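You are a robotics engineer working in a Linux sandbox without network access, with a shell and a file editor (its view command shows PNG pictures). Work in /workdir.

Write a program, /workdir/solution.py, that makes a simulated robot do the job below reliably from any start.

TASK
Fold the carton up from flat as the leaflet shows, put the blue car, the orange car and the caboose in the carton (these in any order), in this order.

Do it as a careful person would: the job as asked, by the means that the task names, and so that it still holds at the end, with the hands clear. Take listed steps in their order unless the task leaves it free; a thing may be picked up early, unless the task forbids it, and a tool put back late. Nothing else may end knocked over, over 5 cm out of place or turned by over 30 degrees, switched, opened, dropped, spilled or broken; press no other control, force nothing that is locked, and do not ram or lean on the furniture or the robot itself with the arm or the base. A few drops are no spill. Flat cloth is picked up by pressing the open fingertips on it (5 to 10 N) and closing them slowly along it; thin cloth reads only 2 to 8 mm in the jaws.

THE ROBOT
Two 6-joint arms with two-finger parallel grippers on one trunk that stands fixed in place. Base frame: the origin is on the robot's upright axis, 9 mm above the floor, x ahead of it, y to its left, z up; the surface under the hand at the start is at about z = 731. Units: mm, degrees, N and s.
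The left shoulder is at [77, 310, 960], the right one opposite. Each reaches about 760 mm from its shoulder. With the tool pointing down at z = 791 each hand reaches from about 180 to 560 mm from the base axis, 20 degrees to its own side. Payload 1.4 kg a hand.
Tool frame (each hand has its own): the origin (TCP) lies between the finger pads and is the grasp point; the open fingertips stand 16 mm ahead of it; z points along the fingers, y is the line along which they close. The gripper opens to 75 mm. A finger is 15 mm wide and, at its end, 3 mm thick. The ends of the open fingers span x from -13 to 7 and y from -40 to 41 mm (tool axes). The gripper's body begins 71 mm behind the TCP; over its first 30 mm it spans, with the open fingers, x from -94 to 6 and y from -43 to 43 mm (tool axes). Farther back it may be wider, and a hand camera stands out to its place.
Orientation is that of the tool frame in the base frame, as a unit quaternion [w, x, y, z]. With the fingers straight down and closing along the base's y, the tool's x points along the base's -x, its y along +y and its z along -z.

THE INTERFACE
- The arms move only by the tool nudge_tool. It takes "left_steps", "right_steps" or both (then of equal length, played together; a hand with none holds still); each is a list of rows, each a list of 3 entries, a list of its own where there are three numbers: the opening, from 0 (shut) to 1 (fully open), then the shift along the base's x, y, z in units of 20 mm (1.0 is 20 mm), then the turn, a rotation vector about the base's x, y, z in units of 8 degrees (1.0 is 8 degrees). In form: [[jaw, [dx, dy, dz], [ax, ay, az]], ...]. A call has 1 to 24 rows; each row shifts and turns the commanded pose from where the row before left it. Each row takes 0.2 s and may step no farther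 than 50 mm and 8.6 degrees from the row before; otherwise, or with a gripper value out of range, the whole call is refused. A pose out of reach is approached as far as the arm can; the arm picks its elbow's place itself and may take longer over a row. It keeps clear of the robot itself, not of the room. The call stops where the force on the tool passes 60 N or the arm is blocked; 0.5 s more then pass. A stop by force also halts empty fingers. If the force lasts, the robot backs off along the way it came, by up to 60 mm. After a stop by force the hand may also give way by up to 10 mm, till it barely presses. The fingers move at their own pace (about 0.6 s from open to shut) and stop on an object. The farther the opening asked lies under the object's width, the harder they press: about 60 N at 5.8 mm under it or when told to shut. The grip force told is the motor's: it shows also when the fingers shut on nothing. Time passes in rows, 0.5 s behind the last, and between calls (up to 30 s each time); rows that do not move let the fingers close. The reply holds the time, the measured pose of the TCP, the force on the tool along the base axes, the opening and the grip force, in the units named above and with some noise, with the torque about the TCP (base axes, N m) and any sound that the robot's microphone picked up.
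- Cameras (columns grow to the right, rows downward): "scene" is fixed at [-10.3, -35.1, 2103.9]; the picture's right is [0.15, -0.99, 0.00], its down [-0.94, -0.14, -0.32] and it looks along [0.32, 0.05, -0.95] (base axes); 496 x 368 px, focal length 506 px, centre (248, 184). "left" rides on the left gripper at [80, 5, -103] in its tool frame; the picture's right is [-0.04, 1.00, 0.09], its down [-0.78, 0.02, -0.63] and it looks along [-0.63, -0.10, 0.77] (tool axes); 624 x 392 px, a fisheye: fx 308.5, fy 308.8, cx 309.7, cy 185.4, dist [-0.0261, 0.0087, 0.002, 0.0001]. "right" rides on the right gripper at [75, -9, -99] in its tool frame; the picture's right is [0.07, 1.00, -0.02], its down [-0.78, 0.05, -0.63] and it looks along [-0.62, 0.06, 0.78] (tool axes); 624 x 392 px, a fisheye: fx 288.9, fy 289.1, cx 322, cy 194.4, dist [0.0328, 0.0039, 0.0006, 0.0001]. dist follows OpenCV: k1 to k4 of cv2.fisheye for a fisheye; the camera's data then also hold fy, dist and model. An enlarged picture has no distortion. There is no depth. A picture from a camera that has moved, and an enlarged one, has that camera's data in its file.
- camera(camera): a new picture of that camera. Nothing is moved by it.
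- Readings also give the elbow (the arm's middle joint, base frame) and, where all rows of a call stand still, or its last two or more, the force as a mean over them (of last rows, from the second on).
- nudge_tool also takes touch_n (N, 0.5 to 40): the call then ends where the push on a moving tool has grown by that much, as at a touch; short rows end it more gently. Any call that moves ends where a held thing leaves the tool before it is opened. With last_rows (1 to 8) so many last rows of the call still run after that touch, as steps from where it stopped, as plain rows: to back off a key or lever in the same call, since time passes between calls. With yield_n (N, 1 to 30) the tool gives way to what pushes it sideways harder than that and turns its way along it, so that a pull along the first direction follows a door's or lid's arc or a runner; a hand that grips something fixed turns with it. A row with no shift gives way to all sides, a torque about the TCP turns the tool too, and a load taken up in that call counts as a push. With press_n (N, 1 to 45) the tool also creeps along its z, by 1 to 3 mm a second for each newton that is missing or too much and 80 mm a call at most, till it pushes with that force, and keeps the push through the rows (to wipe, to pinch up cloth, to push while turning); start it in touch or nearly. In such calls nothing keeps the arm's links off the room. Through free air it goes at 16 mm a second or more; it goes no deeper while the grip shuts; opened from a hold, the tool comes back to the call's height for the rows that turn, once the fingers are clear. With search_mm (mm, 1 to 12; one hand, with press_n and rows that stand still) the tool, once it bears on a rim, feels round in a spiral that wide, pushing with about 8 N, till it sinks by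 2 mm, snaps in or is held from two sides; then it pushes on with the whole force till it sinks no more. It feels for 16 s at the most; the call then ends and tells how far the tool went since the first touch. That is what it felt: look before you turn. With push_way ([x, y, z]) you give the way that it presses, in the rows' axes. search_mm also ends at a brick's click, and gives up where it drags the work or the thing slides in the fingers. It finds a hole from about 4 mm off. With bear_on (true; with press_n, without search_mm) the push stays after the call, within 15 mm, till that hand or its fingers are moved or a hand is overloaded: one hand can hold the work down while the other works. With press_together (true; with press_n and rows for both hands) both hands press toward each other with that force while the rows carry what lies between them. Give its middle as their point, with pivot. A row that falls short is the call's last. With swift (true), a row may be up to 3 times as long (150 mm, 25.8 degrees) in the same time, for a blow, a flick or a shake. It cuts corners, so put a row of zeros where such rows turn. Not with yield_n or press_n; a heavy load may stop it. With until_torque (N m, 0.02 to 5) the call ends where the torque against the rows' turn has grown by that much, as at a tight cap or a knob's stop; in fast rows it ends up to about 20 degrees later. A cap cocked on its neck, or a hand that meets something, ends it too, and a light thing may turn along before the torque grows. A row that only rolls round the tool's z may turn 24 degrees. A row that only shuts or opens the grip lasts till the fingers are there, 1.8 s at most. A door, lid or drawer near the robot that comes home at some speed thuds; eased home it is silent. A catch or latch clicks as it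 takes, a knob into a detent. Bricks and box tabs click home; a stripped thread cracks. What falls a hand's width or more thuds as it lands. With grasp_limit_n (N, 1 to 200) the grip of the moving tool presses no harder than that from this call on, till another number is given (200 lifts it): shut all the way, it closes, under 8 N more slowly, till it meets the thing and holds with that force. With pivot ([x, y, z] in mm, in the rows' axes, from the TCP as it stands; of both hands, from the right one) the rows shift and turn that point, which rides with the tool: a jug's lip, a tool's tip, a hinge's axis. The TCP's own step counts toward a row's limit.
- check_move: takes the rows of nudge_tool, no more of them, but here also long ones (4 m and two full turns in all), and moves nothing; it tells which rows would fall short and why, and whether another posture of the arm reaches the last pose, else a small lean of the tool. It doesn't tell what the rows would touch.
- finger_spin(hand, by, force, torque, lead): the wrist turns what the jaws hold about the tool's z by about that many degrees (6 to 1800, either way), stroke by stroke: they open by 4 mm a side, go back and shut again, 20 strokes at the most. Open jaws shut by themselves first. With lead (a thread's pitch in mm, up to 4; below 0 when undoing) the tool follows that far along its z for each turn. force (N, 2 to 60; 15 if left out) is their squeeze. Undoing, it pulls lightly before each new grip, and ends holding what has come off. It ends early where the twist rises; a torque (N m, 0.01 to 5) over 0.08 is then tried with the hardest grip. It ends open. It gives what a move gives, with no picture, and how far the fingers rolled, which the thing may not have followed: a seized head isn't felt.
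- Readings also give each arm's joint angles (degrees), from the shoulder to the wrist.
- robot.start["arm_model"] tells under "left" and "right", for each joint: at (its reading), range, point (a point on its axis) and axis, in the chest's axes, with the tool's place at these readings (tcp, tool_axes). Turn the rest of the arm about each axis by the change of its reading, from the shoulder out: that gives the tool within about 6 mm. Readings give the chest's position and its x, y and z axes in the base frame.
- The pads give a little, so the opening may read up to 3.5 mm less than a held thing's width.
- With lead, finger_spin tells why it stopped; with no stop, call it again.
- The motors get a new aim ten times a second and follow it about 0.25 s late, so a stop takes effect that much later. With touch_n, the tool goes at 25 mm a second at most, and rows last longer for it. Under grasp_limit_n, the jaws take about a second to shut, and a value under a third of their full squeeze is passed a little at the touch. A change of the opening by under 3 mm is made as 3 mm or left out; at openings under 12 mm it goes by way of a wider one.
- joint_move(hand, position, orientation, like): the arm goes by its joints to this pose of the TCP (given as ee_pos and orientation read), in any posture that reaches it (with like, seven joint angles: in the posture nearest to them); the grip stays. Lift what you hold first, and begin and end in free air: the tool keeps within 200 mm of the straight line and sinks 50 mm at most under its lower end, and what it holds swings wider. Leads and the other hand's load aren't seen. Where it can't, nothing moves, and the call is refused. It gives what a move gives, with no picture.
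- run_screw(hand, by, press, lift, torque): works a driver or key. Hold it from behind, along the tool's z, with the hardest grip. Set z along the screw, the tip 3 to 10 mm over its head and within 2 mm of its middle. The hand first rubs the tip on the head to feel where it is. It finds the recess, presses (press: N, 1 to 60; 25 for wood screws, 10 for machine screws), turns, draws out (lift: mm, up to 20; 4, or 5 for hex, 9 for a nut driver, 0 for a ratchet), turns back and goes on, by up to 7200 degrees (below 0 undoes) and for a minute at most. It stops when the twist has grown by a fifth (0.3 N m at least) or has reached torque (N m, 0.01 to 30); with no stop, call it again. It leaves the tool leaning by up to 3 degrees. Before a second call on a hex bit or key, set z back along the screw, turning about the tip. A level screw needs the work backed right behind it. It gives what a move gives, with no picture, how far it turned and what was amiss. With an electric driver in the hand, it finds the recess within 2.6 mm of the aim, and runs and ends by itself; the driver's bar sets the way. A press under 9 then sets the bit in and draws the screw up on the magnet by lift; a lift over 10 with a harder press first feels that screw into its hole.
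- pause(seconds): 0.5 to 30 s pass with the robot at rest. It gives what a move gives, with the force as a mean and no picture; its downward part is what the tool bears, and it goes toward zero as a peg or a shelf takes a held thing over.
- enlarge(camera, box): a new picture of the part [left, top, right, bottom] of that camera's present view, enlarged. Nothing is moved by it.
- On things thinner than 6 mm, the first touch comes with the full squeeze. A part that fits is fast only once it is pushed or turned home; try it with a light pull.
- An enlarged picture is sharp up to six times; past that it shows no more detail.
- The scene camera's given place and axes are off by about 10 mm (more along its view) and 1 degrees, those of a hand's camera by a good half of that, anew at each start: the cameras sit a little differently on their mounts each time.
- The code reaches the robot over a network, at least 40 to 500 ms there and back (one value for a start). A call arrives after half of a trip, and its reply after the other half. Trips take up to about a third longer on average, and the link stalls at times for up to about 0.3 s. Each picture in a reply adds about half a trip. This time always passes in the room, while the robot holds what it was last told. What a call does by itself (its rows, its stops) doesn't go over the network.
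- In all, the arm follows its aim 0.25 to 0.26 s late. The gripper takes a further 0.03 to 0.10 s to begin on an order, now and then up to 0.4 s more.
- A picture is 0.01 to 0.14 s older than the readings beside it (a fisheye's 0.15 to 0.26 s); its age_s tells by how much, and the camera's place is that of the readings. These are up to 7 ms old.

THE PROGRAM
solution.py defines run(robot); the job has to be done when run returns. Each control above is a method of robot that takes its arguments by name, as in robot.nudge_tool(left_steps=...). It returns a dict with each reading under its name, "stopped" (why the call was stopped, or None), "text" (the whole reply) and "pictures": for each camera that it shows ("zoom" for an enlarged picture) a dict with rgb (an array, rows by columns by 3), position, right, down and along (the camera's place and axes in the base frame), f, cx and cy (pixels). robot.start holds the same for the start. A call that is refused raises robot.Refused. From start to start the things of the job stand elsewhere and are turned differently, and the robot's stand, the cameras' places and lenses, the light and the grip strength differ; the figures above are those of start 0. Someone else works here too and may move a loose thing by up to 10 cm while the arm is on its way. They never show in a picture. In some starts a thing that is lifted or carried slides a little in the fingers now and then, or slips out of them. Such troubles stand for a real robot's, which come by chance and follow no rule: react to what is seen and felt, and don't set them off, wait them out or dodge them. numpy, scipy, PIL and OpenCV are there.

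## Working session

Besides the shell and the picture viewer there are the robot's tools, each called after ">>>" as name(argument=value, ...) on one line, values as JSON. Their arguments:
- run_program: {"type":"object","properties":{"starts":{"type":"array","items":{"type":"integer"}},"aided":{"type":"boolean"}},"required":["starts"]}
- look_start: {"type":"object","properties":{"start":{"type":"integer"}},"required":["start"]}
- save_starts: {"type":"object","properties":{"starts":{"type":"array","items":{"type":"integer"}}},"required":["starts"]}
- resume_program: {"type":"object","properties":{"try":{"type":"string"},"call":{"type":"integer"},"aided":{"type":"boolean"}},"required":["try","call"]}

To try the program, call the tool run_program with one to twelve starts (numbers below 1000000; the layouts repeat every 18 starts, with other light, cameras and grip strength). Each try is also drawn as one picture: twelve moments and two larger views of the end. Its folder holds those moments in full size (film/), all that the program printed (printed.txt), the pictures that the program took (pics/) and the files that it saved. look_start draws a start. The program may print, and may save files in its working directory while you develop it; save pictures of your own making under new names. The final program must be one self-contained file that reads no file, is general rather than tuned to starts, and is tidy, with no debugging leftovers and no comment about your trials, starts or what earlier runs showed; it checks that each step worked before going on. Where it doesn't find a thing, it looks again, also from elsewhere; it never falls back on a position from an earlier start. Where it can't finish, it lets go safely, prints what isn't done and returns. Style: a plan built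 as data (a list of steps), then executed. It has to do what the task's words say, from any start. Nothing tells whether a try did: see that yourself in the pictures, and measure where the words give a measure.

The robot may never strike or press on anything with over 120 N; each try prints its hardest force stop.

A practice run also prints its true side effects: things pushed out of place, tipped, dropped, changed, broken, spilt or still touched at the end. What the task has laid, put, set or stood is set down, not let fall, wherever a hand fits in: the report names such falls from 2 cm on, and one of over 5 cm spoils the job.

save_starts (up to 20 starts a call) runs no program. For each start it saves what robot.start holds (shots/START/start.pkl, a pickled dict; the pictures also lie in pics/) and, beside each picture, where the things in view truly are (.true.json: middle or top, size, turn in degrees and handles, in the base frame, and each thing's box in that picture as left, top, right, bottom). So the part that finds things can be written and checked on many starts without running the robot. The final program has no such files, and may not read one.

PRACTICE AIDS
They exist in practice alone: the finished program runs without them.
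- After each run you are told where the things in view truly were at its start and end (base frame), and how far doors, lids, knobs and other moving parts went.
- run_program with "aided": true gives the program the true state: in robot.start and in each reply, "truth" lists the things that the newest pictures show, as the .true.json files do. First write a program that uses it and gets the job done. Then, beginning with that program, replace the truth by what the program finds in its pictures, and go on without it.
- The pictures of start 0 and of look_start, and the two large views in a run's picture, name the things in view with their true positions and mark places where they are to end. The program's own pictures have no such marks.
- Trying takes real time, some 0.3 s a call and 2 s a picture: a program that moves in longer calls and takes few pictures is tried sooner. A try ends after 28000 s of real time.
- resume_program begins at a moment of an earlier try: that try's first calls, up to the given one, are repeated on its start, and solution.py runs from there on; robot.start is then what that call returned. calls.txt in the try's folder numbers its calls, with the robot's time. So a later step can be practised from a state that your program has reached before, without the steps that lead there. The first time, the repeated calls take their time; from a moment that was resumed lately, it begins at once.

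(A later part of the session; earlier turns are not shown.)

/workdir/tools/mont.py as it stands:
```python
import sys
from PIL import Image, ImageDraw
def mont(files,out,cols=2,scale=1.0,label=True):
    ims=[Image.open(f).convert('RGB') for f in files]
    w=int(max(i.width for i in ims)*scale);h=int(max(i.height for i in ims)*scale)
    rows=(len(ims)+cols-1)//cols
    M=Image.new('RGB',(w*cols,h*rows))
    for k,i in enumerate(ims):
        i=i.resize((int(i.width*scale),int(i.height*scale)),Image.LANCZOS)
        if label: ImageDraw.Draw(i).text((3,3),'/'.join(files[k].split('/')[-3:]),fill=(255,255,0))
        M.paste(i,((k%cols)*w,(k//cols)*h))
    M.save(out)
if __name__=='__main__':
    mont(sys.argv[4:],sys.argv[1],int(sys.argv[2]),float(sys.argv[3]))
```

>>> resume_program(try="034_start0", call=227, aided=true)

```text
start 0: the program ran to its end; ended at 529 s after 15 calls; force stops 0; side effects: stock box is still touched; stock box back is still touched; picture: runs/035_start0/film.png
truly, at the start (base frame, mm): carton middle [407.0, 32.0, 741.0], turned -93.0 degrees; blue car middle [557.0, -308.0, 764.0], turned -135.0 degrees; carton inside top [411.0, 32.0, 743.0], turned -93.0 degrees; orange car middle [407.0, -367.0, 762.0], turned 41.0 degrees; caboose middle [376.0, 389.0, 768.0], turned -83.0 degrees; carton right front ear middle [288.0, -106.0, 741.0], turned to -0.0 degrees (shut 90.0, open 0.0); carton right wall top middle [397.0, -143.0, 741.0], turned to 0.0 degrees (shut 90.0, open 0.0); carton right inner wall middle [395.0, -177.0, 741.0], turned to 0.0 degrees (shut 90.0, open 0.0); carton right outer wall middle [399.0, -109.0, 741.0], turned to 0.0 degrees (shut 90.0, open 0.0); carton front wall middle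 [295.0, 38.0, 741.0], turned to -0.0 degrees (shut 90.0, open 0.0); carton left inner wall middle [419.0, 240.0, 741.0], turned to 0.0 degrees (shut 90.0, open 0.0); carton right back ear middle [509.0, -119.0, 741.0], turned to -0.0 degrees (shut 90.0, open 0.0); stock box kit board middle [403.0, 30.0, 735.0], turned -82.0 degrees; carton left front ear middle [305.0, 183.0, 741.0], turned to -0.0 degrees (shut 90.0, open 0.0); carton left wall top middle [417.0, 207.0, 741.0], turned to -0.0 degrees (shut 90.0, open 0.0); carton left outer wall middle [415.0, 173.0, 741.0], turned to 0.0 degrees (shut 90.0, open 0.0)
truly, at the end (base frame, mm): carton middle [409.0, 36.0, 741.0], turned -94.0 degrees; blue car middle [557.0, -308.0, 764.0], turned -135.0 degrees; carton inside top [413.0, 36.0, 743.0], turned -94.0 degrees; orange car middle [407.0, -367.0, 762.0], turned 41.0 degrees; caboose middle [376.0, 389.0, 768.0], turned -83.0 degrees; carton left inner wall middle [417.0, 156.0, 810.0], turned to 69.0 degrees (shut 90.0, open 0.0); carton right back ear middle [480.0, -113.0, 771.0], turned to 5.1 degrees (shut 90.0, open 0.0); carton back wall middle [493.0, 31.0, 772.0], turned to 86.6 degrees (shut 90.0, open 0.0); carton left wall top middle [419.0, 183.0, 794.0], turned to 32.3 degrees (shut 90.0, open 0.0); carton left front ear middle [362.0, 153.0, 780.0], turned to 79.1 degrees (shut 90.0, open 0.0); carton right outer wall middle [401.0, -105.0, 741.0], turned to 0.0 degrees (shut 90.0, open 0.0); carton left outer wall middle [417.0, 165.0, 766.0], turned to 53.8 degrees (shut 90.0, open 0.0); carton left back ear middle [463.0, 143.0, 773.0], turned to 85.5 degrees (shut 90.0, open 0.0); stock box kit board middle [402.0, 31.0, 735.0], turned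 -82.0 degrees; carton right wall top middle [398.0, -139.0, 742.0], turned to 1.9 degrees (shut 90.0, open 0.0); carton right front ear middle [344.0, -84.0, 779.0], turned to 63.6 degrees (shut 90.0, open 0.0)
truly, parts that move: carton right front ear turns from 90 (shut) to 0 (open) degrees: -0 at the start, -3.3 to 127.4 on the way, 63.6 at the end; carton right wall top turns from 90 (shut) to 0 (open) degrees: 0 at the start, -1.9 to 10 on the way, 1.9 at the end; carton right inner wall turns from 90 (shut) to 0 (open) degrees: 0 at the start, 0 to 34.9 on the way, 26.7 at the end; carton right outer wall turns from 90 (shut) to 0 (open) degrees: 0 at the start, -0.1 to 1 on the way, 0 at the end; carton front wall turns from 90 (shut) to 0 (open) degrees: -0 at the start, -0 to 136.8 on the way, 83.8 at the end; carton left inner wall turns from 90 (shut) to 0 (open) degrees: 0 at the start, 0 to 124.3 on the way, 69 at the end; carton right back ear turns from 90 (shut) to 0 (open) degrees: -0 at the start, -3 to 8.3 on the way, 5.1 at the end; carton left front ear turns from 90 (shut) to 0 (open) degrees: -0 at the start, -3.3 to 151.2 on the way, 79.1 at the end
208 sq l [ -1.9 109.3  27.6] w12 g15 F [ 1 -1  6] bw=87 fw=83 lbe=90 lfe=90 liw=124 low=90 lwt=48 rbe=5 rfe=64 riw=27 rwt=2 c=(410, 36, 741, -94)
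209 sq l [ -1.7 110.8  26.8] w9 g22 F [ 4 -2  5] fw=84 liw=121 lwt=58
210 sq l [ -1.7 110.8  26.7] w9 g21 F [ 4 -2  4] lwt=59
211 sq l [ -1.7 110.8  26.7] w9 g22 F [ 4 -1  4] 
212 sq l [ -1.8 110.7  26.7] w8 g35 F [ 4 -2  5] liw=120 c=(409, 36, 741, -94)
213 sq l [ -1.8 110.7  26.7] w8 g35 F [ 5 -2  5] 
214 sq l [ -1.9 110.4  26.6] w8 g59 F [1 0 6] 
216 open l [ -1.5 109.8  26. ] w40 g0 F [ 0 -1  2] liw=107 low=89 lwt=48
217 up l [  2.7 107.8 108.7] w40 g0 F [ 1  0 -3] lbe=86 lfe=79 liw=69 low=54 lwt=32
```

```bash
cd /workdir && python3 tools/mont.py tmp/m.png 3 0.6 $(ls runs/035_start0/pics/*.png | tail -6 | grep -v scene)
```

```text
(no output)
```

View /workdir/tmp/m.png

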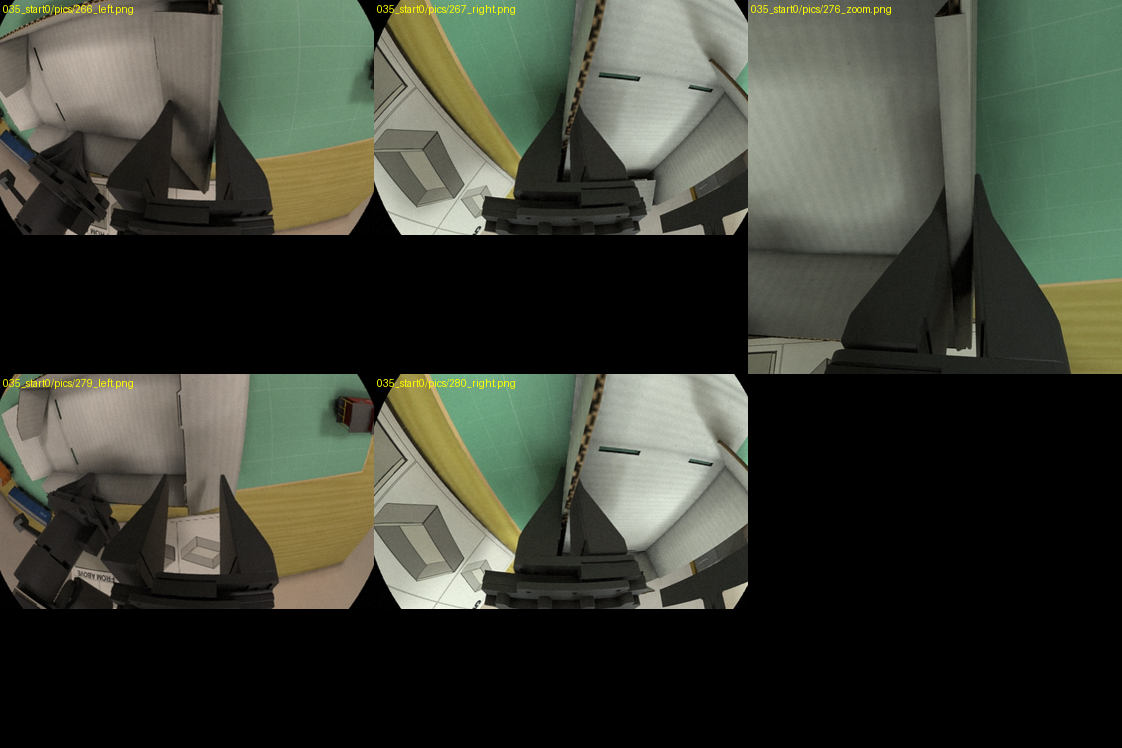

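```bash
cd /workdir && ls && wc -l src/*.py dev/*.py tools/*.py
```

```text
build.sh
dev
pics
runs
shots
solution.py
src
start0
tmp
tools
    96 src/10_geometry.py
   231 src/20_arm.py
   148 src/30_vision.py
   102 src/40_carton.py
   145 src/50_space.py
   109 src/60_eyes.py
   276 src/70_folding.py
    56 dev/c10.py
    64 dev/c7.py
    52 dev/dbg.py
    22 dev/e1.py
     4 dev/e10.py
    24 dev/e11.py
    27 dev/e12.py
    15 dev/e2.py
    27 dev/e3.py
    36 dev/e4.py
    37 dev/e5.py
    31 dev/e6.py
    72 dev/e7.py
    19 dev/e8.py
    25 dev/e9.py
     6 dev/ff.py
    25 dev/kin.py
    68 dev/lib0.py
     1 dev/state.py
    12 dev/t1.py
    22 dev/t2.py
     9 dev/t3.py
    47 tools/calfit.py
    17 tools/dry.py
    10 tools/env.py
    10 tools/lay.py
     7 tools/lay2.py
     2 tools/mkstate.py
    14 tools/mont.py
    18 tools/rect.py
    14 tools/stiff.py
    12 tools/truths.py
  1912 total
```

```bash
cd /workdir && cat src/10_geometry.py src/20_arm.py
```

```text
"""Folds a roll-end carton up from its flat blank and packs three model cars into it.

Units are mm, N and degrees (joint vectors: radians). A pose is a 4 x 4 matrix.
The carton's frame lies under the middle of its floor: x towards the back wall,
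y towards the left side wall, z up from the mat.
"""
from collections import namedtuple
from itertools import permutations, product

import cv2
import numpy as np
from scipy.optimize import least_squares
from scipy.spatial.distance import cdist
from scipy.spatial.transform import Rotation

X, Y, Z = np.eye(3)


class Trouble(Exception):
    """A step can't go on as it was planned."""


# ---------------------------------------------------------------- geometry

def vec(*values):
    return np.array(values, float)


def sin(degrees):
    return np.sin(np.radians(degrees))


def cos(degrees):
    return np.cos(np.radians(degrees))


def norm(vectors):
    return np.linalg.norm(vectors, axis=-1)


def unit(vectors):
    return vectors / (norm(vectors)[..., None] + 1e-12)


def turn(axis, degrees=1.0):
    return Rotation.from_rotvec(np.radians(np.multiply(axis, degrees))).as_matrix()


def turn_vector(rotation):
    return np.degrees(Rotation.from_matrix(rotation).as_rotvec())


def pose_of(position, rotation=np.eye(3)):
    pose = np.zeros(np.shape(position)[:-1] + (4, 4))
    pose[..., :3, :3], pose[..., :3, 3], pose[..., 3, 3] = rotation, position, 1
    return pose


def level_pose(x, y, z, yaw):
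    return pose_of(vec(x, y, z), turn(Z, yaw))


def yaw_of(pose):
    return np.degrees(np.arctan2(pose[1, 0], pose[0, 0]))


def carry(pose, points):
    """Points given in the pose's frame, in the frame outside it."""
    return points @ pose[:3, :3].T + pose[:3, 3]


def within(pose, points):
    """Points given outside, in the pose's own frame."""
    return (points - pose[:3, 3]) @ pose[:3, :3]


def nudged(pose, change):
    """The pose shifted by change[:3] and turned on the spot by change[3:]."""
    return pose_of(pose[:3, 3] + change[:3], turn(change[3:]) @ pose[:3, :3])


def change_between(first, second):
    return np.r_[second[:3, 3] - first[:3, 3], turn_vector(second[:3, :3] @ first[:3, :3].T)]


def box_distance(points, low, high):
    """Signed distance of points from a box that lies along the axes."""
    beyond = np.maximum(np.subtract(low, points), points - high)
    return norm(np.maximum(beyond, 0)) + np.minimum(beyond.max(-1), 0)


def downward(yaw=0.0, ahead=0.0, left=0.0):
    """Fingers down and turned by yaw, then pointed so many degrees towards +x and +y."""
    return turn(vec(left, -ahead, 0)) @ turn(Z, yaw) @ np.diag([-1.0, 1.0, -1.0])


# ---------------------------------------------------------------- the arms

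SHOULDER = vec(60, 300, 960)
SHOULDER_OFFSET = 20.0
LINKS = vec(264.0, 252.24, 74.0)
ELBOW_CRANK = np.radians(13.76)
WRIST_TO_TCP = vec(44.0, 0, 166.3)
JOINT_LOW = np.radians([-140, -80, 26, -87, -85, -116])
JOINT_HIGH = np.radians([140, 115, 165, 87, 85, 116])
JOINT_STIFFNESS = vec(350, 350, 350, 17, 14, 11.5) * 1000
FULL_JAW = 75.0
TIP = vec(1.5, 0, 16)

# Balls (x, y, z, radius) that fill the hand, in the tool's frame; a finger's y counts from its pad.
FINGER_BALLS = np.array([
    (1.5, 0, 12, 5), (1, 0, 3, 6), (-9, 0, 1, 5), (0, 2, -10, 7), (-18, 1, -12, 6),
    (-3, 6, -26, 10), (-30, 3, -26, 8), (-6, 10, -46, 14), (-46, 6, -46, 14)], float)
FINGER_CORNERS = np.array([
    (7, 0, 16), (7, 3, 16), (-4, 0, 16), (-4, 3, 16), (7, 7, -6), (-26, 4, -6), (7, 23, -44), (-64, 0, -44),
    (7, 23, -71), (7, 0, -71), (-85, 0, -71)], float)
FINGER_RIDGES = vec(((7, 3, 16), (7, 10, -20)), ((-4, 3, 16), (-40, 4, -20)))
PALM_CORNERS = np.array(list(product((-94, 6), (-50, 0, 50), (-62, -90))), float)
HAND_BALLS = np.array([
    (-16, 22, -78, 24), (-16, -22, -78, 24), (-72, 22, -78, 24), (-72, -22, -78, 24),
    (-44, 0, -115, 32), (-44, 0, -165, 36), (87, 0, -116, 20), (55, 0, -112, 9), (22, 0, -108, 9)], float)


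def axis_turns(axis, angles):
    """Rotation matrices about the x, y or z axis (0, 1, 2) for an array of radians."""
    a, b = (axis + 1) % 3, (axis + 2) % 3
    result = np.zeros(np.shape(angles) + (3, 3))
    result[..., axis, axis] = 1
    result[..., a, a] = result[..., b, b] = np.cos(angles)
    result[..., b, a], result[..., a, b] = np.sin(angles), -np.sin(angles)
    return result


def forward(joints, side):
    """Tool poses, and a point and the axis of each joint, for joint vectors."""
    heading = axis_turns(2, joints[..., 0])
    outward, across = heading[..., 0], heading[..., 1]
    pitch = np.cumsum(joints[..., 1:4], -1) - (0, ELBOW_CRANK, 0)
    points = [SHOULDER * (1, side, 1) + 0 * outward]
    points.append(points[0] + SHOULDER_OFFSET * outward)
    for k, length in enumerate(LINKS):
        angle = pitch[..., k, None]
        points.append(points[-1] + length * (np.sin(angle) * outward + np.cos(angle) * Z))
    wrist = heading @ axis_turns(1, pitch[..., 2])
    tool = wrist @ axis_turns(0, joints[..., 4]) @ axis_turns(2, joints[..., 5])
    axes = [heading[..., 2], across, across, across, wrist[..., 0], tool[..., 2]]
    pose = pose_of(points[-1] + tool @ WRIST_TO_TCP, tool)
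    return pose, np.stack(points + points[-1:], -2), np.stack(axes, -2)


def inverse(poses, side):
    """Joint vectors for tool poses; beyond the reach the elbow comes out straight."""
    tool = poses[..., :3, :3]
    wrist = poses[..., :3, 3] - tool @ WRIST_TO_TCP - SHOULDER * (1, side, 1)
    heading = np.arctan2(wrist[..., 1], wrist[..., 0])
    local = axis_turns(2, -heading) @ tool
    pitch = np.arctan2(local[..., 0, 2], local[..., 2, 2]) % (2 * np.pi)
    swing = -np.arcsin(np.clip(local[..., 1, 2], -1, 1))
    roll = np.arctan2(local[..., 1, 0], local[..., 1, 1])
    out = norm(wrist[..., :2]) - SHOULDER_OFFSET - LINKS[2] * np.sin(pitch)
    up = wrist[..., 2] - LINKS[2] * np.cos(pitch)
    upper, fore = LINKS[:2]
    bend = np.arccos(np.clip((out**2 + up**2 - upper**2 - fore**2) / (2 * upper * fore), -1, 1))
    lift = np.arctan2(out, up) - np.arctan2(fore * np.sin(bend), upper + fore * np.cos(bend))
    elbow = bend + ELBOW_CRANK
    return np.stack([heading, lift, elbow, pitch - lift - elbow, swing, roll], -1)


def arm_balls(joints, jaws, side):
    """Centres (poses x balls x 3) and radii of balls that fill fingers, hand and forearm."""
    poses, points, axes = forward(joints, side)
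    balls = np.vstack([FINGER_BALLS, FINGER_BALLS * (1, -1, 1, 1), HAND_BALLS])
    slide = np.repeat([0.5, -0.5, 0], [len(FINGER_BALLS)] * 2 + [len(HAND_BALLS)])
    local = balls[:, :3] + np.multiply.outer(np.outer(jaws, slide), Y)
    hand = local @ poses[:, :3, :3].transpose(0, 2, 1) + poses[:, None, :3, 3]
    elbow, wrist = points[:, 2], points[:, 3]
    motor = 0.85 * points[:, 4] + 0.15 * wrist - 68 * axes[:, 4]
    arm = [motor] + [wrist + share * (elbow - wrist) for share in np.linspace(0, 1, 6)]
    return np.concatenate([hand, np.stack(arm, 1)], 1), np.r_[balls[:, 3], 40, 51, 36, 33, 33, 36, 58]


# A waypoint: the tool's true pose, its opening, and the force and torque that it is to exert there.
Way = namedtuple("Way", "pose jaw wrench", defaults=[np.zeros(6)])


def way(frame, point, rotation, jaw, at=TIP, force=(0, 0, 0)):
    """Puts the tool's point `at` on a point, pushing there with a force; all in the given frame."""
    bare = Way(frame @ pose_of(point - rotation @ at, rotation), jaw)
    return pushing(bare, at, frame[:3, :3] @ force)


def pushing(waypoint, at, force):
    lever = waypoint.pose[:3, :3] @ at
    return waypoint._replace(wrench=waypoint.wrench + np.r_[force, np.cross(lever, force)])


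def shifted(waypoint, shift):
    return Way(pose_of(waypoint.pose[:3, 3] + shift, waypoint.pose[:3, :3]), waypoint.jaw)


class Hand:
    """One arm: what it reads, what it was told, and how its readings differ from the truth."""

    JOINTS, MOUNT, BASE, SAG = slice(0, 6), slice(6, 12), slice(12, 18), 18
    USUAL_ERRORS = np.r_[np.zeros(18), 2.0]
    ERROR_SPREAD = vec(1, 1.2, 2, 2.5, 2.5, 3.5, 6, 6, 6, 0.7, 0.7, 0.7, 7, 7, 7, 0.7, 1, 0.5, 1.5)

    def __init__(self, name, side, reply):
        self.name, self.side = name, side
        self.errors = self.USUAL_ERRORS.copy()
        self.read(reply)
        self.command, self.jaw = self.reading, min(self.width, FULL_JAW)

    def read(self, reply):
        w, x, y, z = reply[self.name + "_orientation"]
        self.reading = pose_of(vec(*reply[self.name + "_ee_pos"]), Rotation.from_quat([x, y, z, w]).as_matrix())
        self.joints = inverse(self.reading, self.side)
        self.width = reply[self.name + "_gripper_width"]
        self.squeeze = reply[self.name + "_finger_force"]
        self.force = vec(*reply[self.name + "_wrist_force"])

    def joint_errors(self, joints, errors):
        result = np.zeros_like(joints) + errors[self.JOINTS]
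        pitch = np.cumsum(joints[..., 1:4], -1)[..., 1:] - (ELBOW_CRANK, 0)
        result[..., 2] += errors[self.SAG] * (np.sin(pitch) @ LINKS[1:] - 240) / 300
        return np.radians(result)

    def true_pose(self, joints, errors=None):
        errors = self.errors if errors is None else errors
        return nudged(forward(joints + self.joint_errors(joints, errors), self.side)[0], errors[self.BASE])

    def camera_pose(self, view, errors=None):
        errors = self.errors if errors is None else errors
        return self.true_pose(view.joints, errors) @ nudged(view.mount, errors[self.MOUNT])

    @property
    def pose(self):
        return self.true_pose(self.joints)

    @property
    def here(self):
        return Way(self.pose, self.jaw)

    def solve(self, ways):
        """Joint readings at the waypoints, and the commands that make the soft joints push as asked."""
        poses, base = np.array([w.pose for w in ways]), self.errors[self.BASE]
        joints = inverse(pose_of(poses[:, :3, 3] - base[:3], turn(-base[3:]) @ poses[:, :3, :3]), self.side)
        joints -= self.joint_errors(joints, self.errors)
        tools, points, axes = forward(joints, self.side)
        wrench = np.array([w.wrench for w in ways])[:, None]
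        torque = np.cross(tools[:, None, :3, 3] - points, wrench[..., :3]) + wrench[..., 3:]
        return joints, joints + (torque * axes).sum(-1) / JOINT_STIFFNESS

    def postures(self, ways):
        """The joints at the waypoints as read, as commanded and as they truly stand."""
        return *self.solve(ways), inverse(np.array([w.pose for w in ways]), self.side)


class Rig:
    """The robot: turns waypoints into rows of nudge_tool and takes pictures."""

    ROWS_PER_CALL = 24

    def __init__(self, robot):
        self.robot = robot
        self.left, self.right = Hand("left", 1, robot.start), Hand("right", -1, robot.start)
        self.hands = [self.left, self.right]
        self.heard = ""

    def other(self, hand):
        return self.right if hand is self.left else self.left

    def rows(self, paths, step, swing):
        """Rows for hands that pass their waypoints together, and the commanded poses after them."""
        poses = {hand: [hand.command, *forward(hand.solve(ways)[1], hand.side)[0]] for hand, ways in paths.items()}
        rows = {hand: [] for hand in paths}
        for k in range(min(map(len, paths.values()))):
            changes = {hand: change_between(*poses[hand][k:k + 2]) for hand in paths}
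            count = int(max(max(norm(c[:3]) / step, norm(c[3:]) / swing) for c in changes.values())) + 1
            for hand, change in changes.items():
                jaw = float(np.clip(paths[hand][k].jaw / FULL_JAW, 0, 1))
                rows[hand] += [[jaw, (change[:3] / count / 20).tolist(), (change[3:] / count / 8).tolist()]] * count
        return rows, {hand: poses[hand][-1] for hand in paths}

    def play(self, paths, step=40.0, swing=8.0, **options):
        """Moves through the waypoints, at most step mm and swing degrees in a row."""
        rows, ends = self.rows(paths, step, swing)
        self.heard = ""
        for first in range(0, max(map(len, rows.values())), self.ROWS_PER_CALL):
            batch = {hand: hand_rows[first:first + self.ROWS_PER_CALL] for hand, hand_rows in rows.items()}
            reply = self.robot.nudge_tool(**{hand.name + "_steps": batch[hand] for hand in batch}, **options)
            self.heard += reply["text"]
            for hand in self.hands:
                hand.read(reply)
            for hand in batch:
                hand.jaw = batch[hand][-1][0] * FULL_JAW
            if reply["stopped"] or "out of reach" in reply["text"]:
                for hand in batch:
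                    hand.command = hand.reading
                raise Trouble(reply["stopped"] or "a pose was out of reach")
        for hand, end in ends.items():
            hand.command = end

    def move(self, hand, *ways, **options):
        self.play({hand: ways}, **options)

    def settle(self, hand, goal, tolerance=1.5):
        """In free air: takes out what the soft joints have left of the way to the goal."""
        for _ in range(3):
            hand.command = hand.reading
            if norm(change_between(hand.pose, goal.pose) * (1, 1, 0.5, 1, 1, 0.5)) < tolerance:
                break
            self.move(hand, goal, goal, step=10)

    def hand_view(self, hand):
        view = View(self.robot.camera(camera=hand.name)["pictures"][hand.name])
        view.joints, view.mount = hand.joints, np.linalg.inv(hand.reading) @ view.told
        view.pose = hand.camera_pose(view)
        for sign in (1, -1):
            view.hide(carry(hand.pose, (FINGER_CORNERS + hand.width / 2 * Y) * (1, sign, 1)), 12)
        view.hide(carry(hand.pose, PALM_CORNERS), 12)
        return view

    def scene_view(self):
        return View(self.robot.camera(camera="scene")["pictures"]["scene"])
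```

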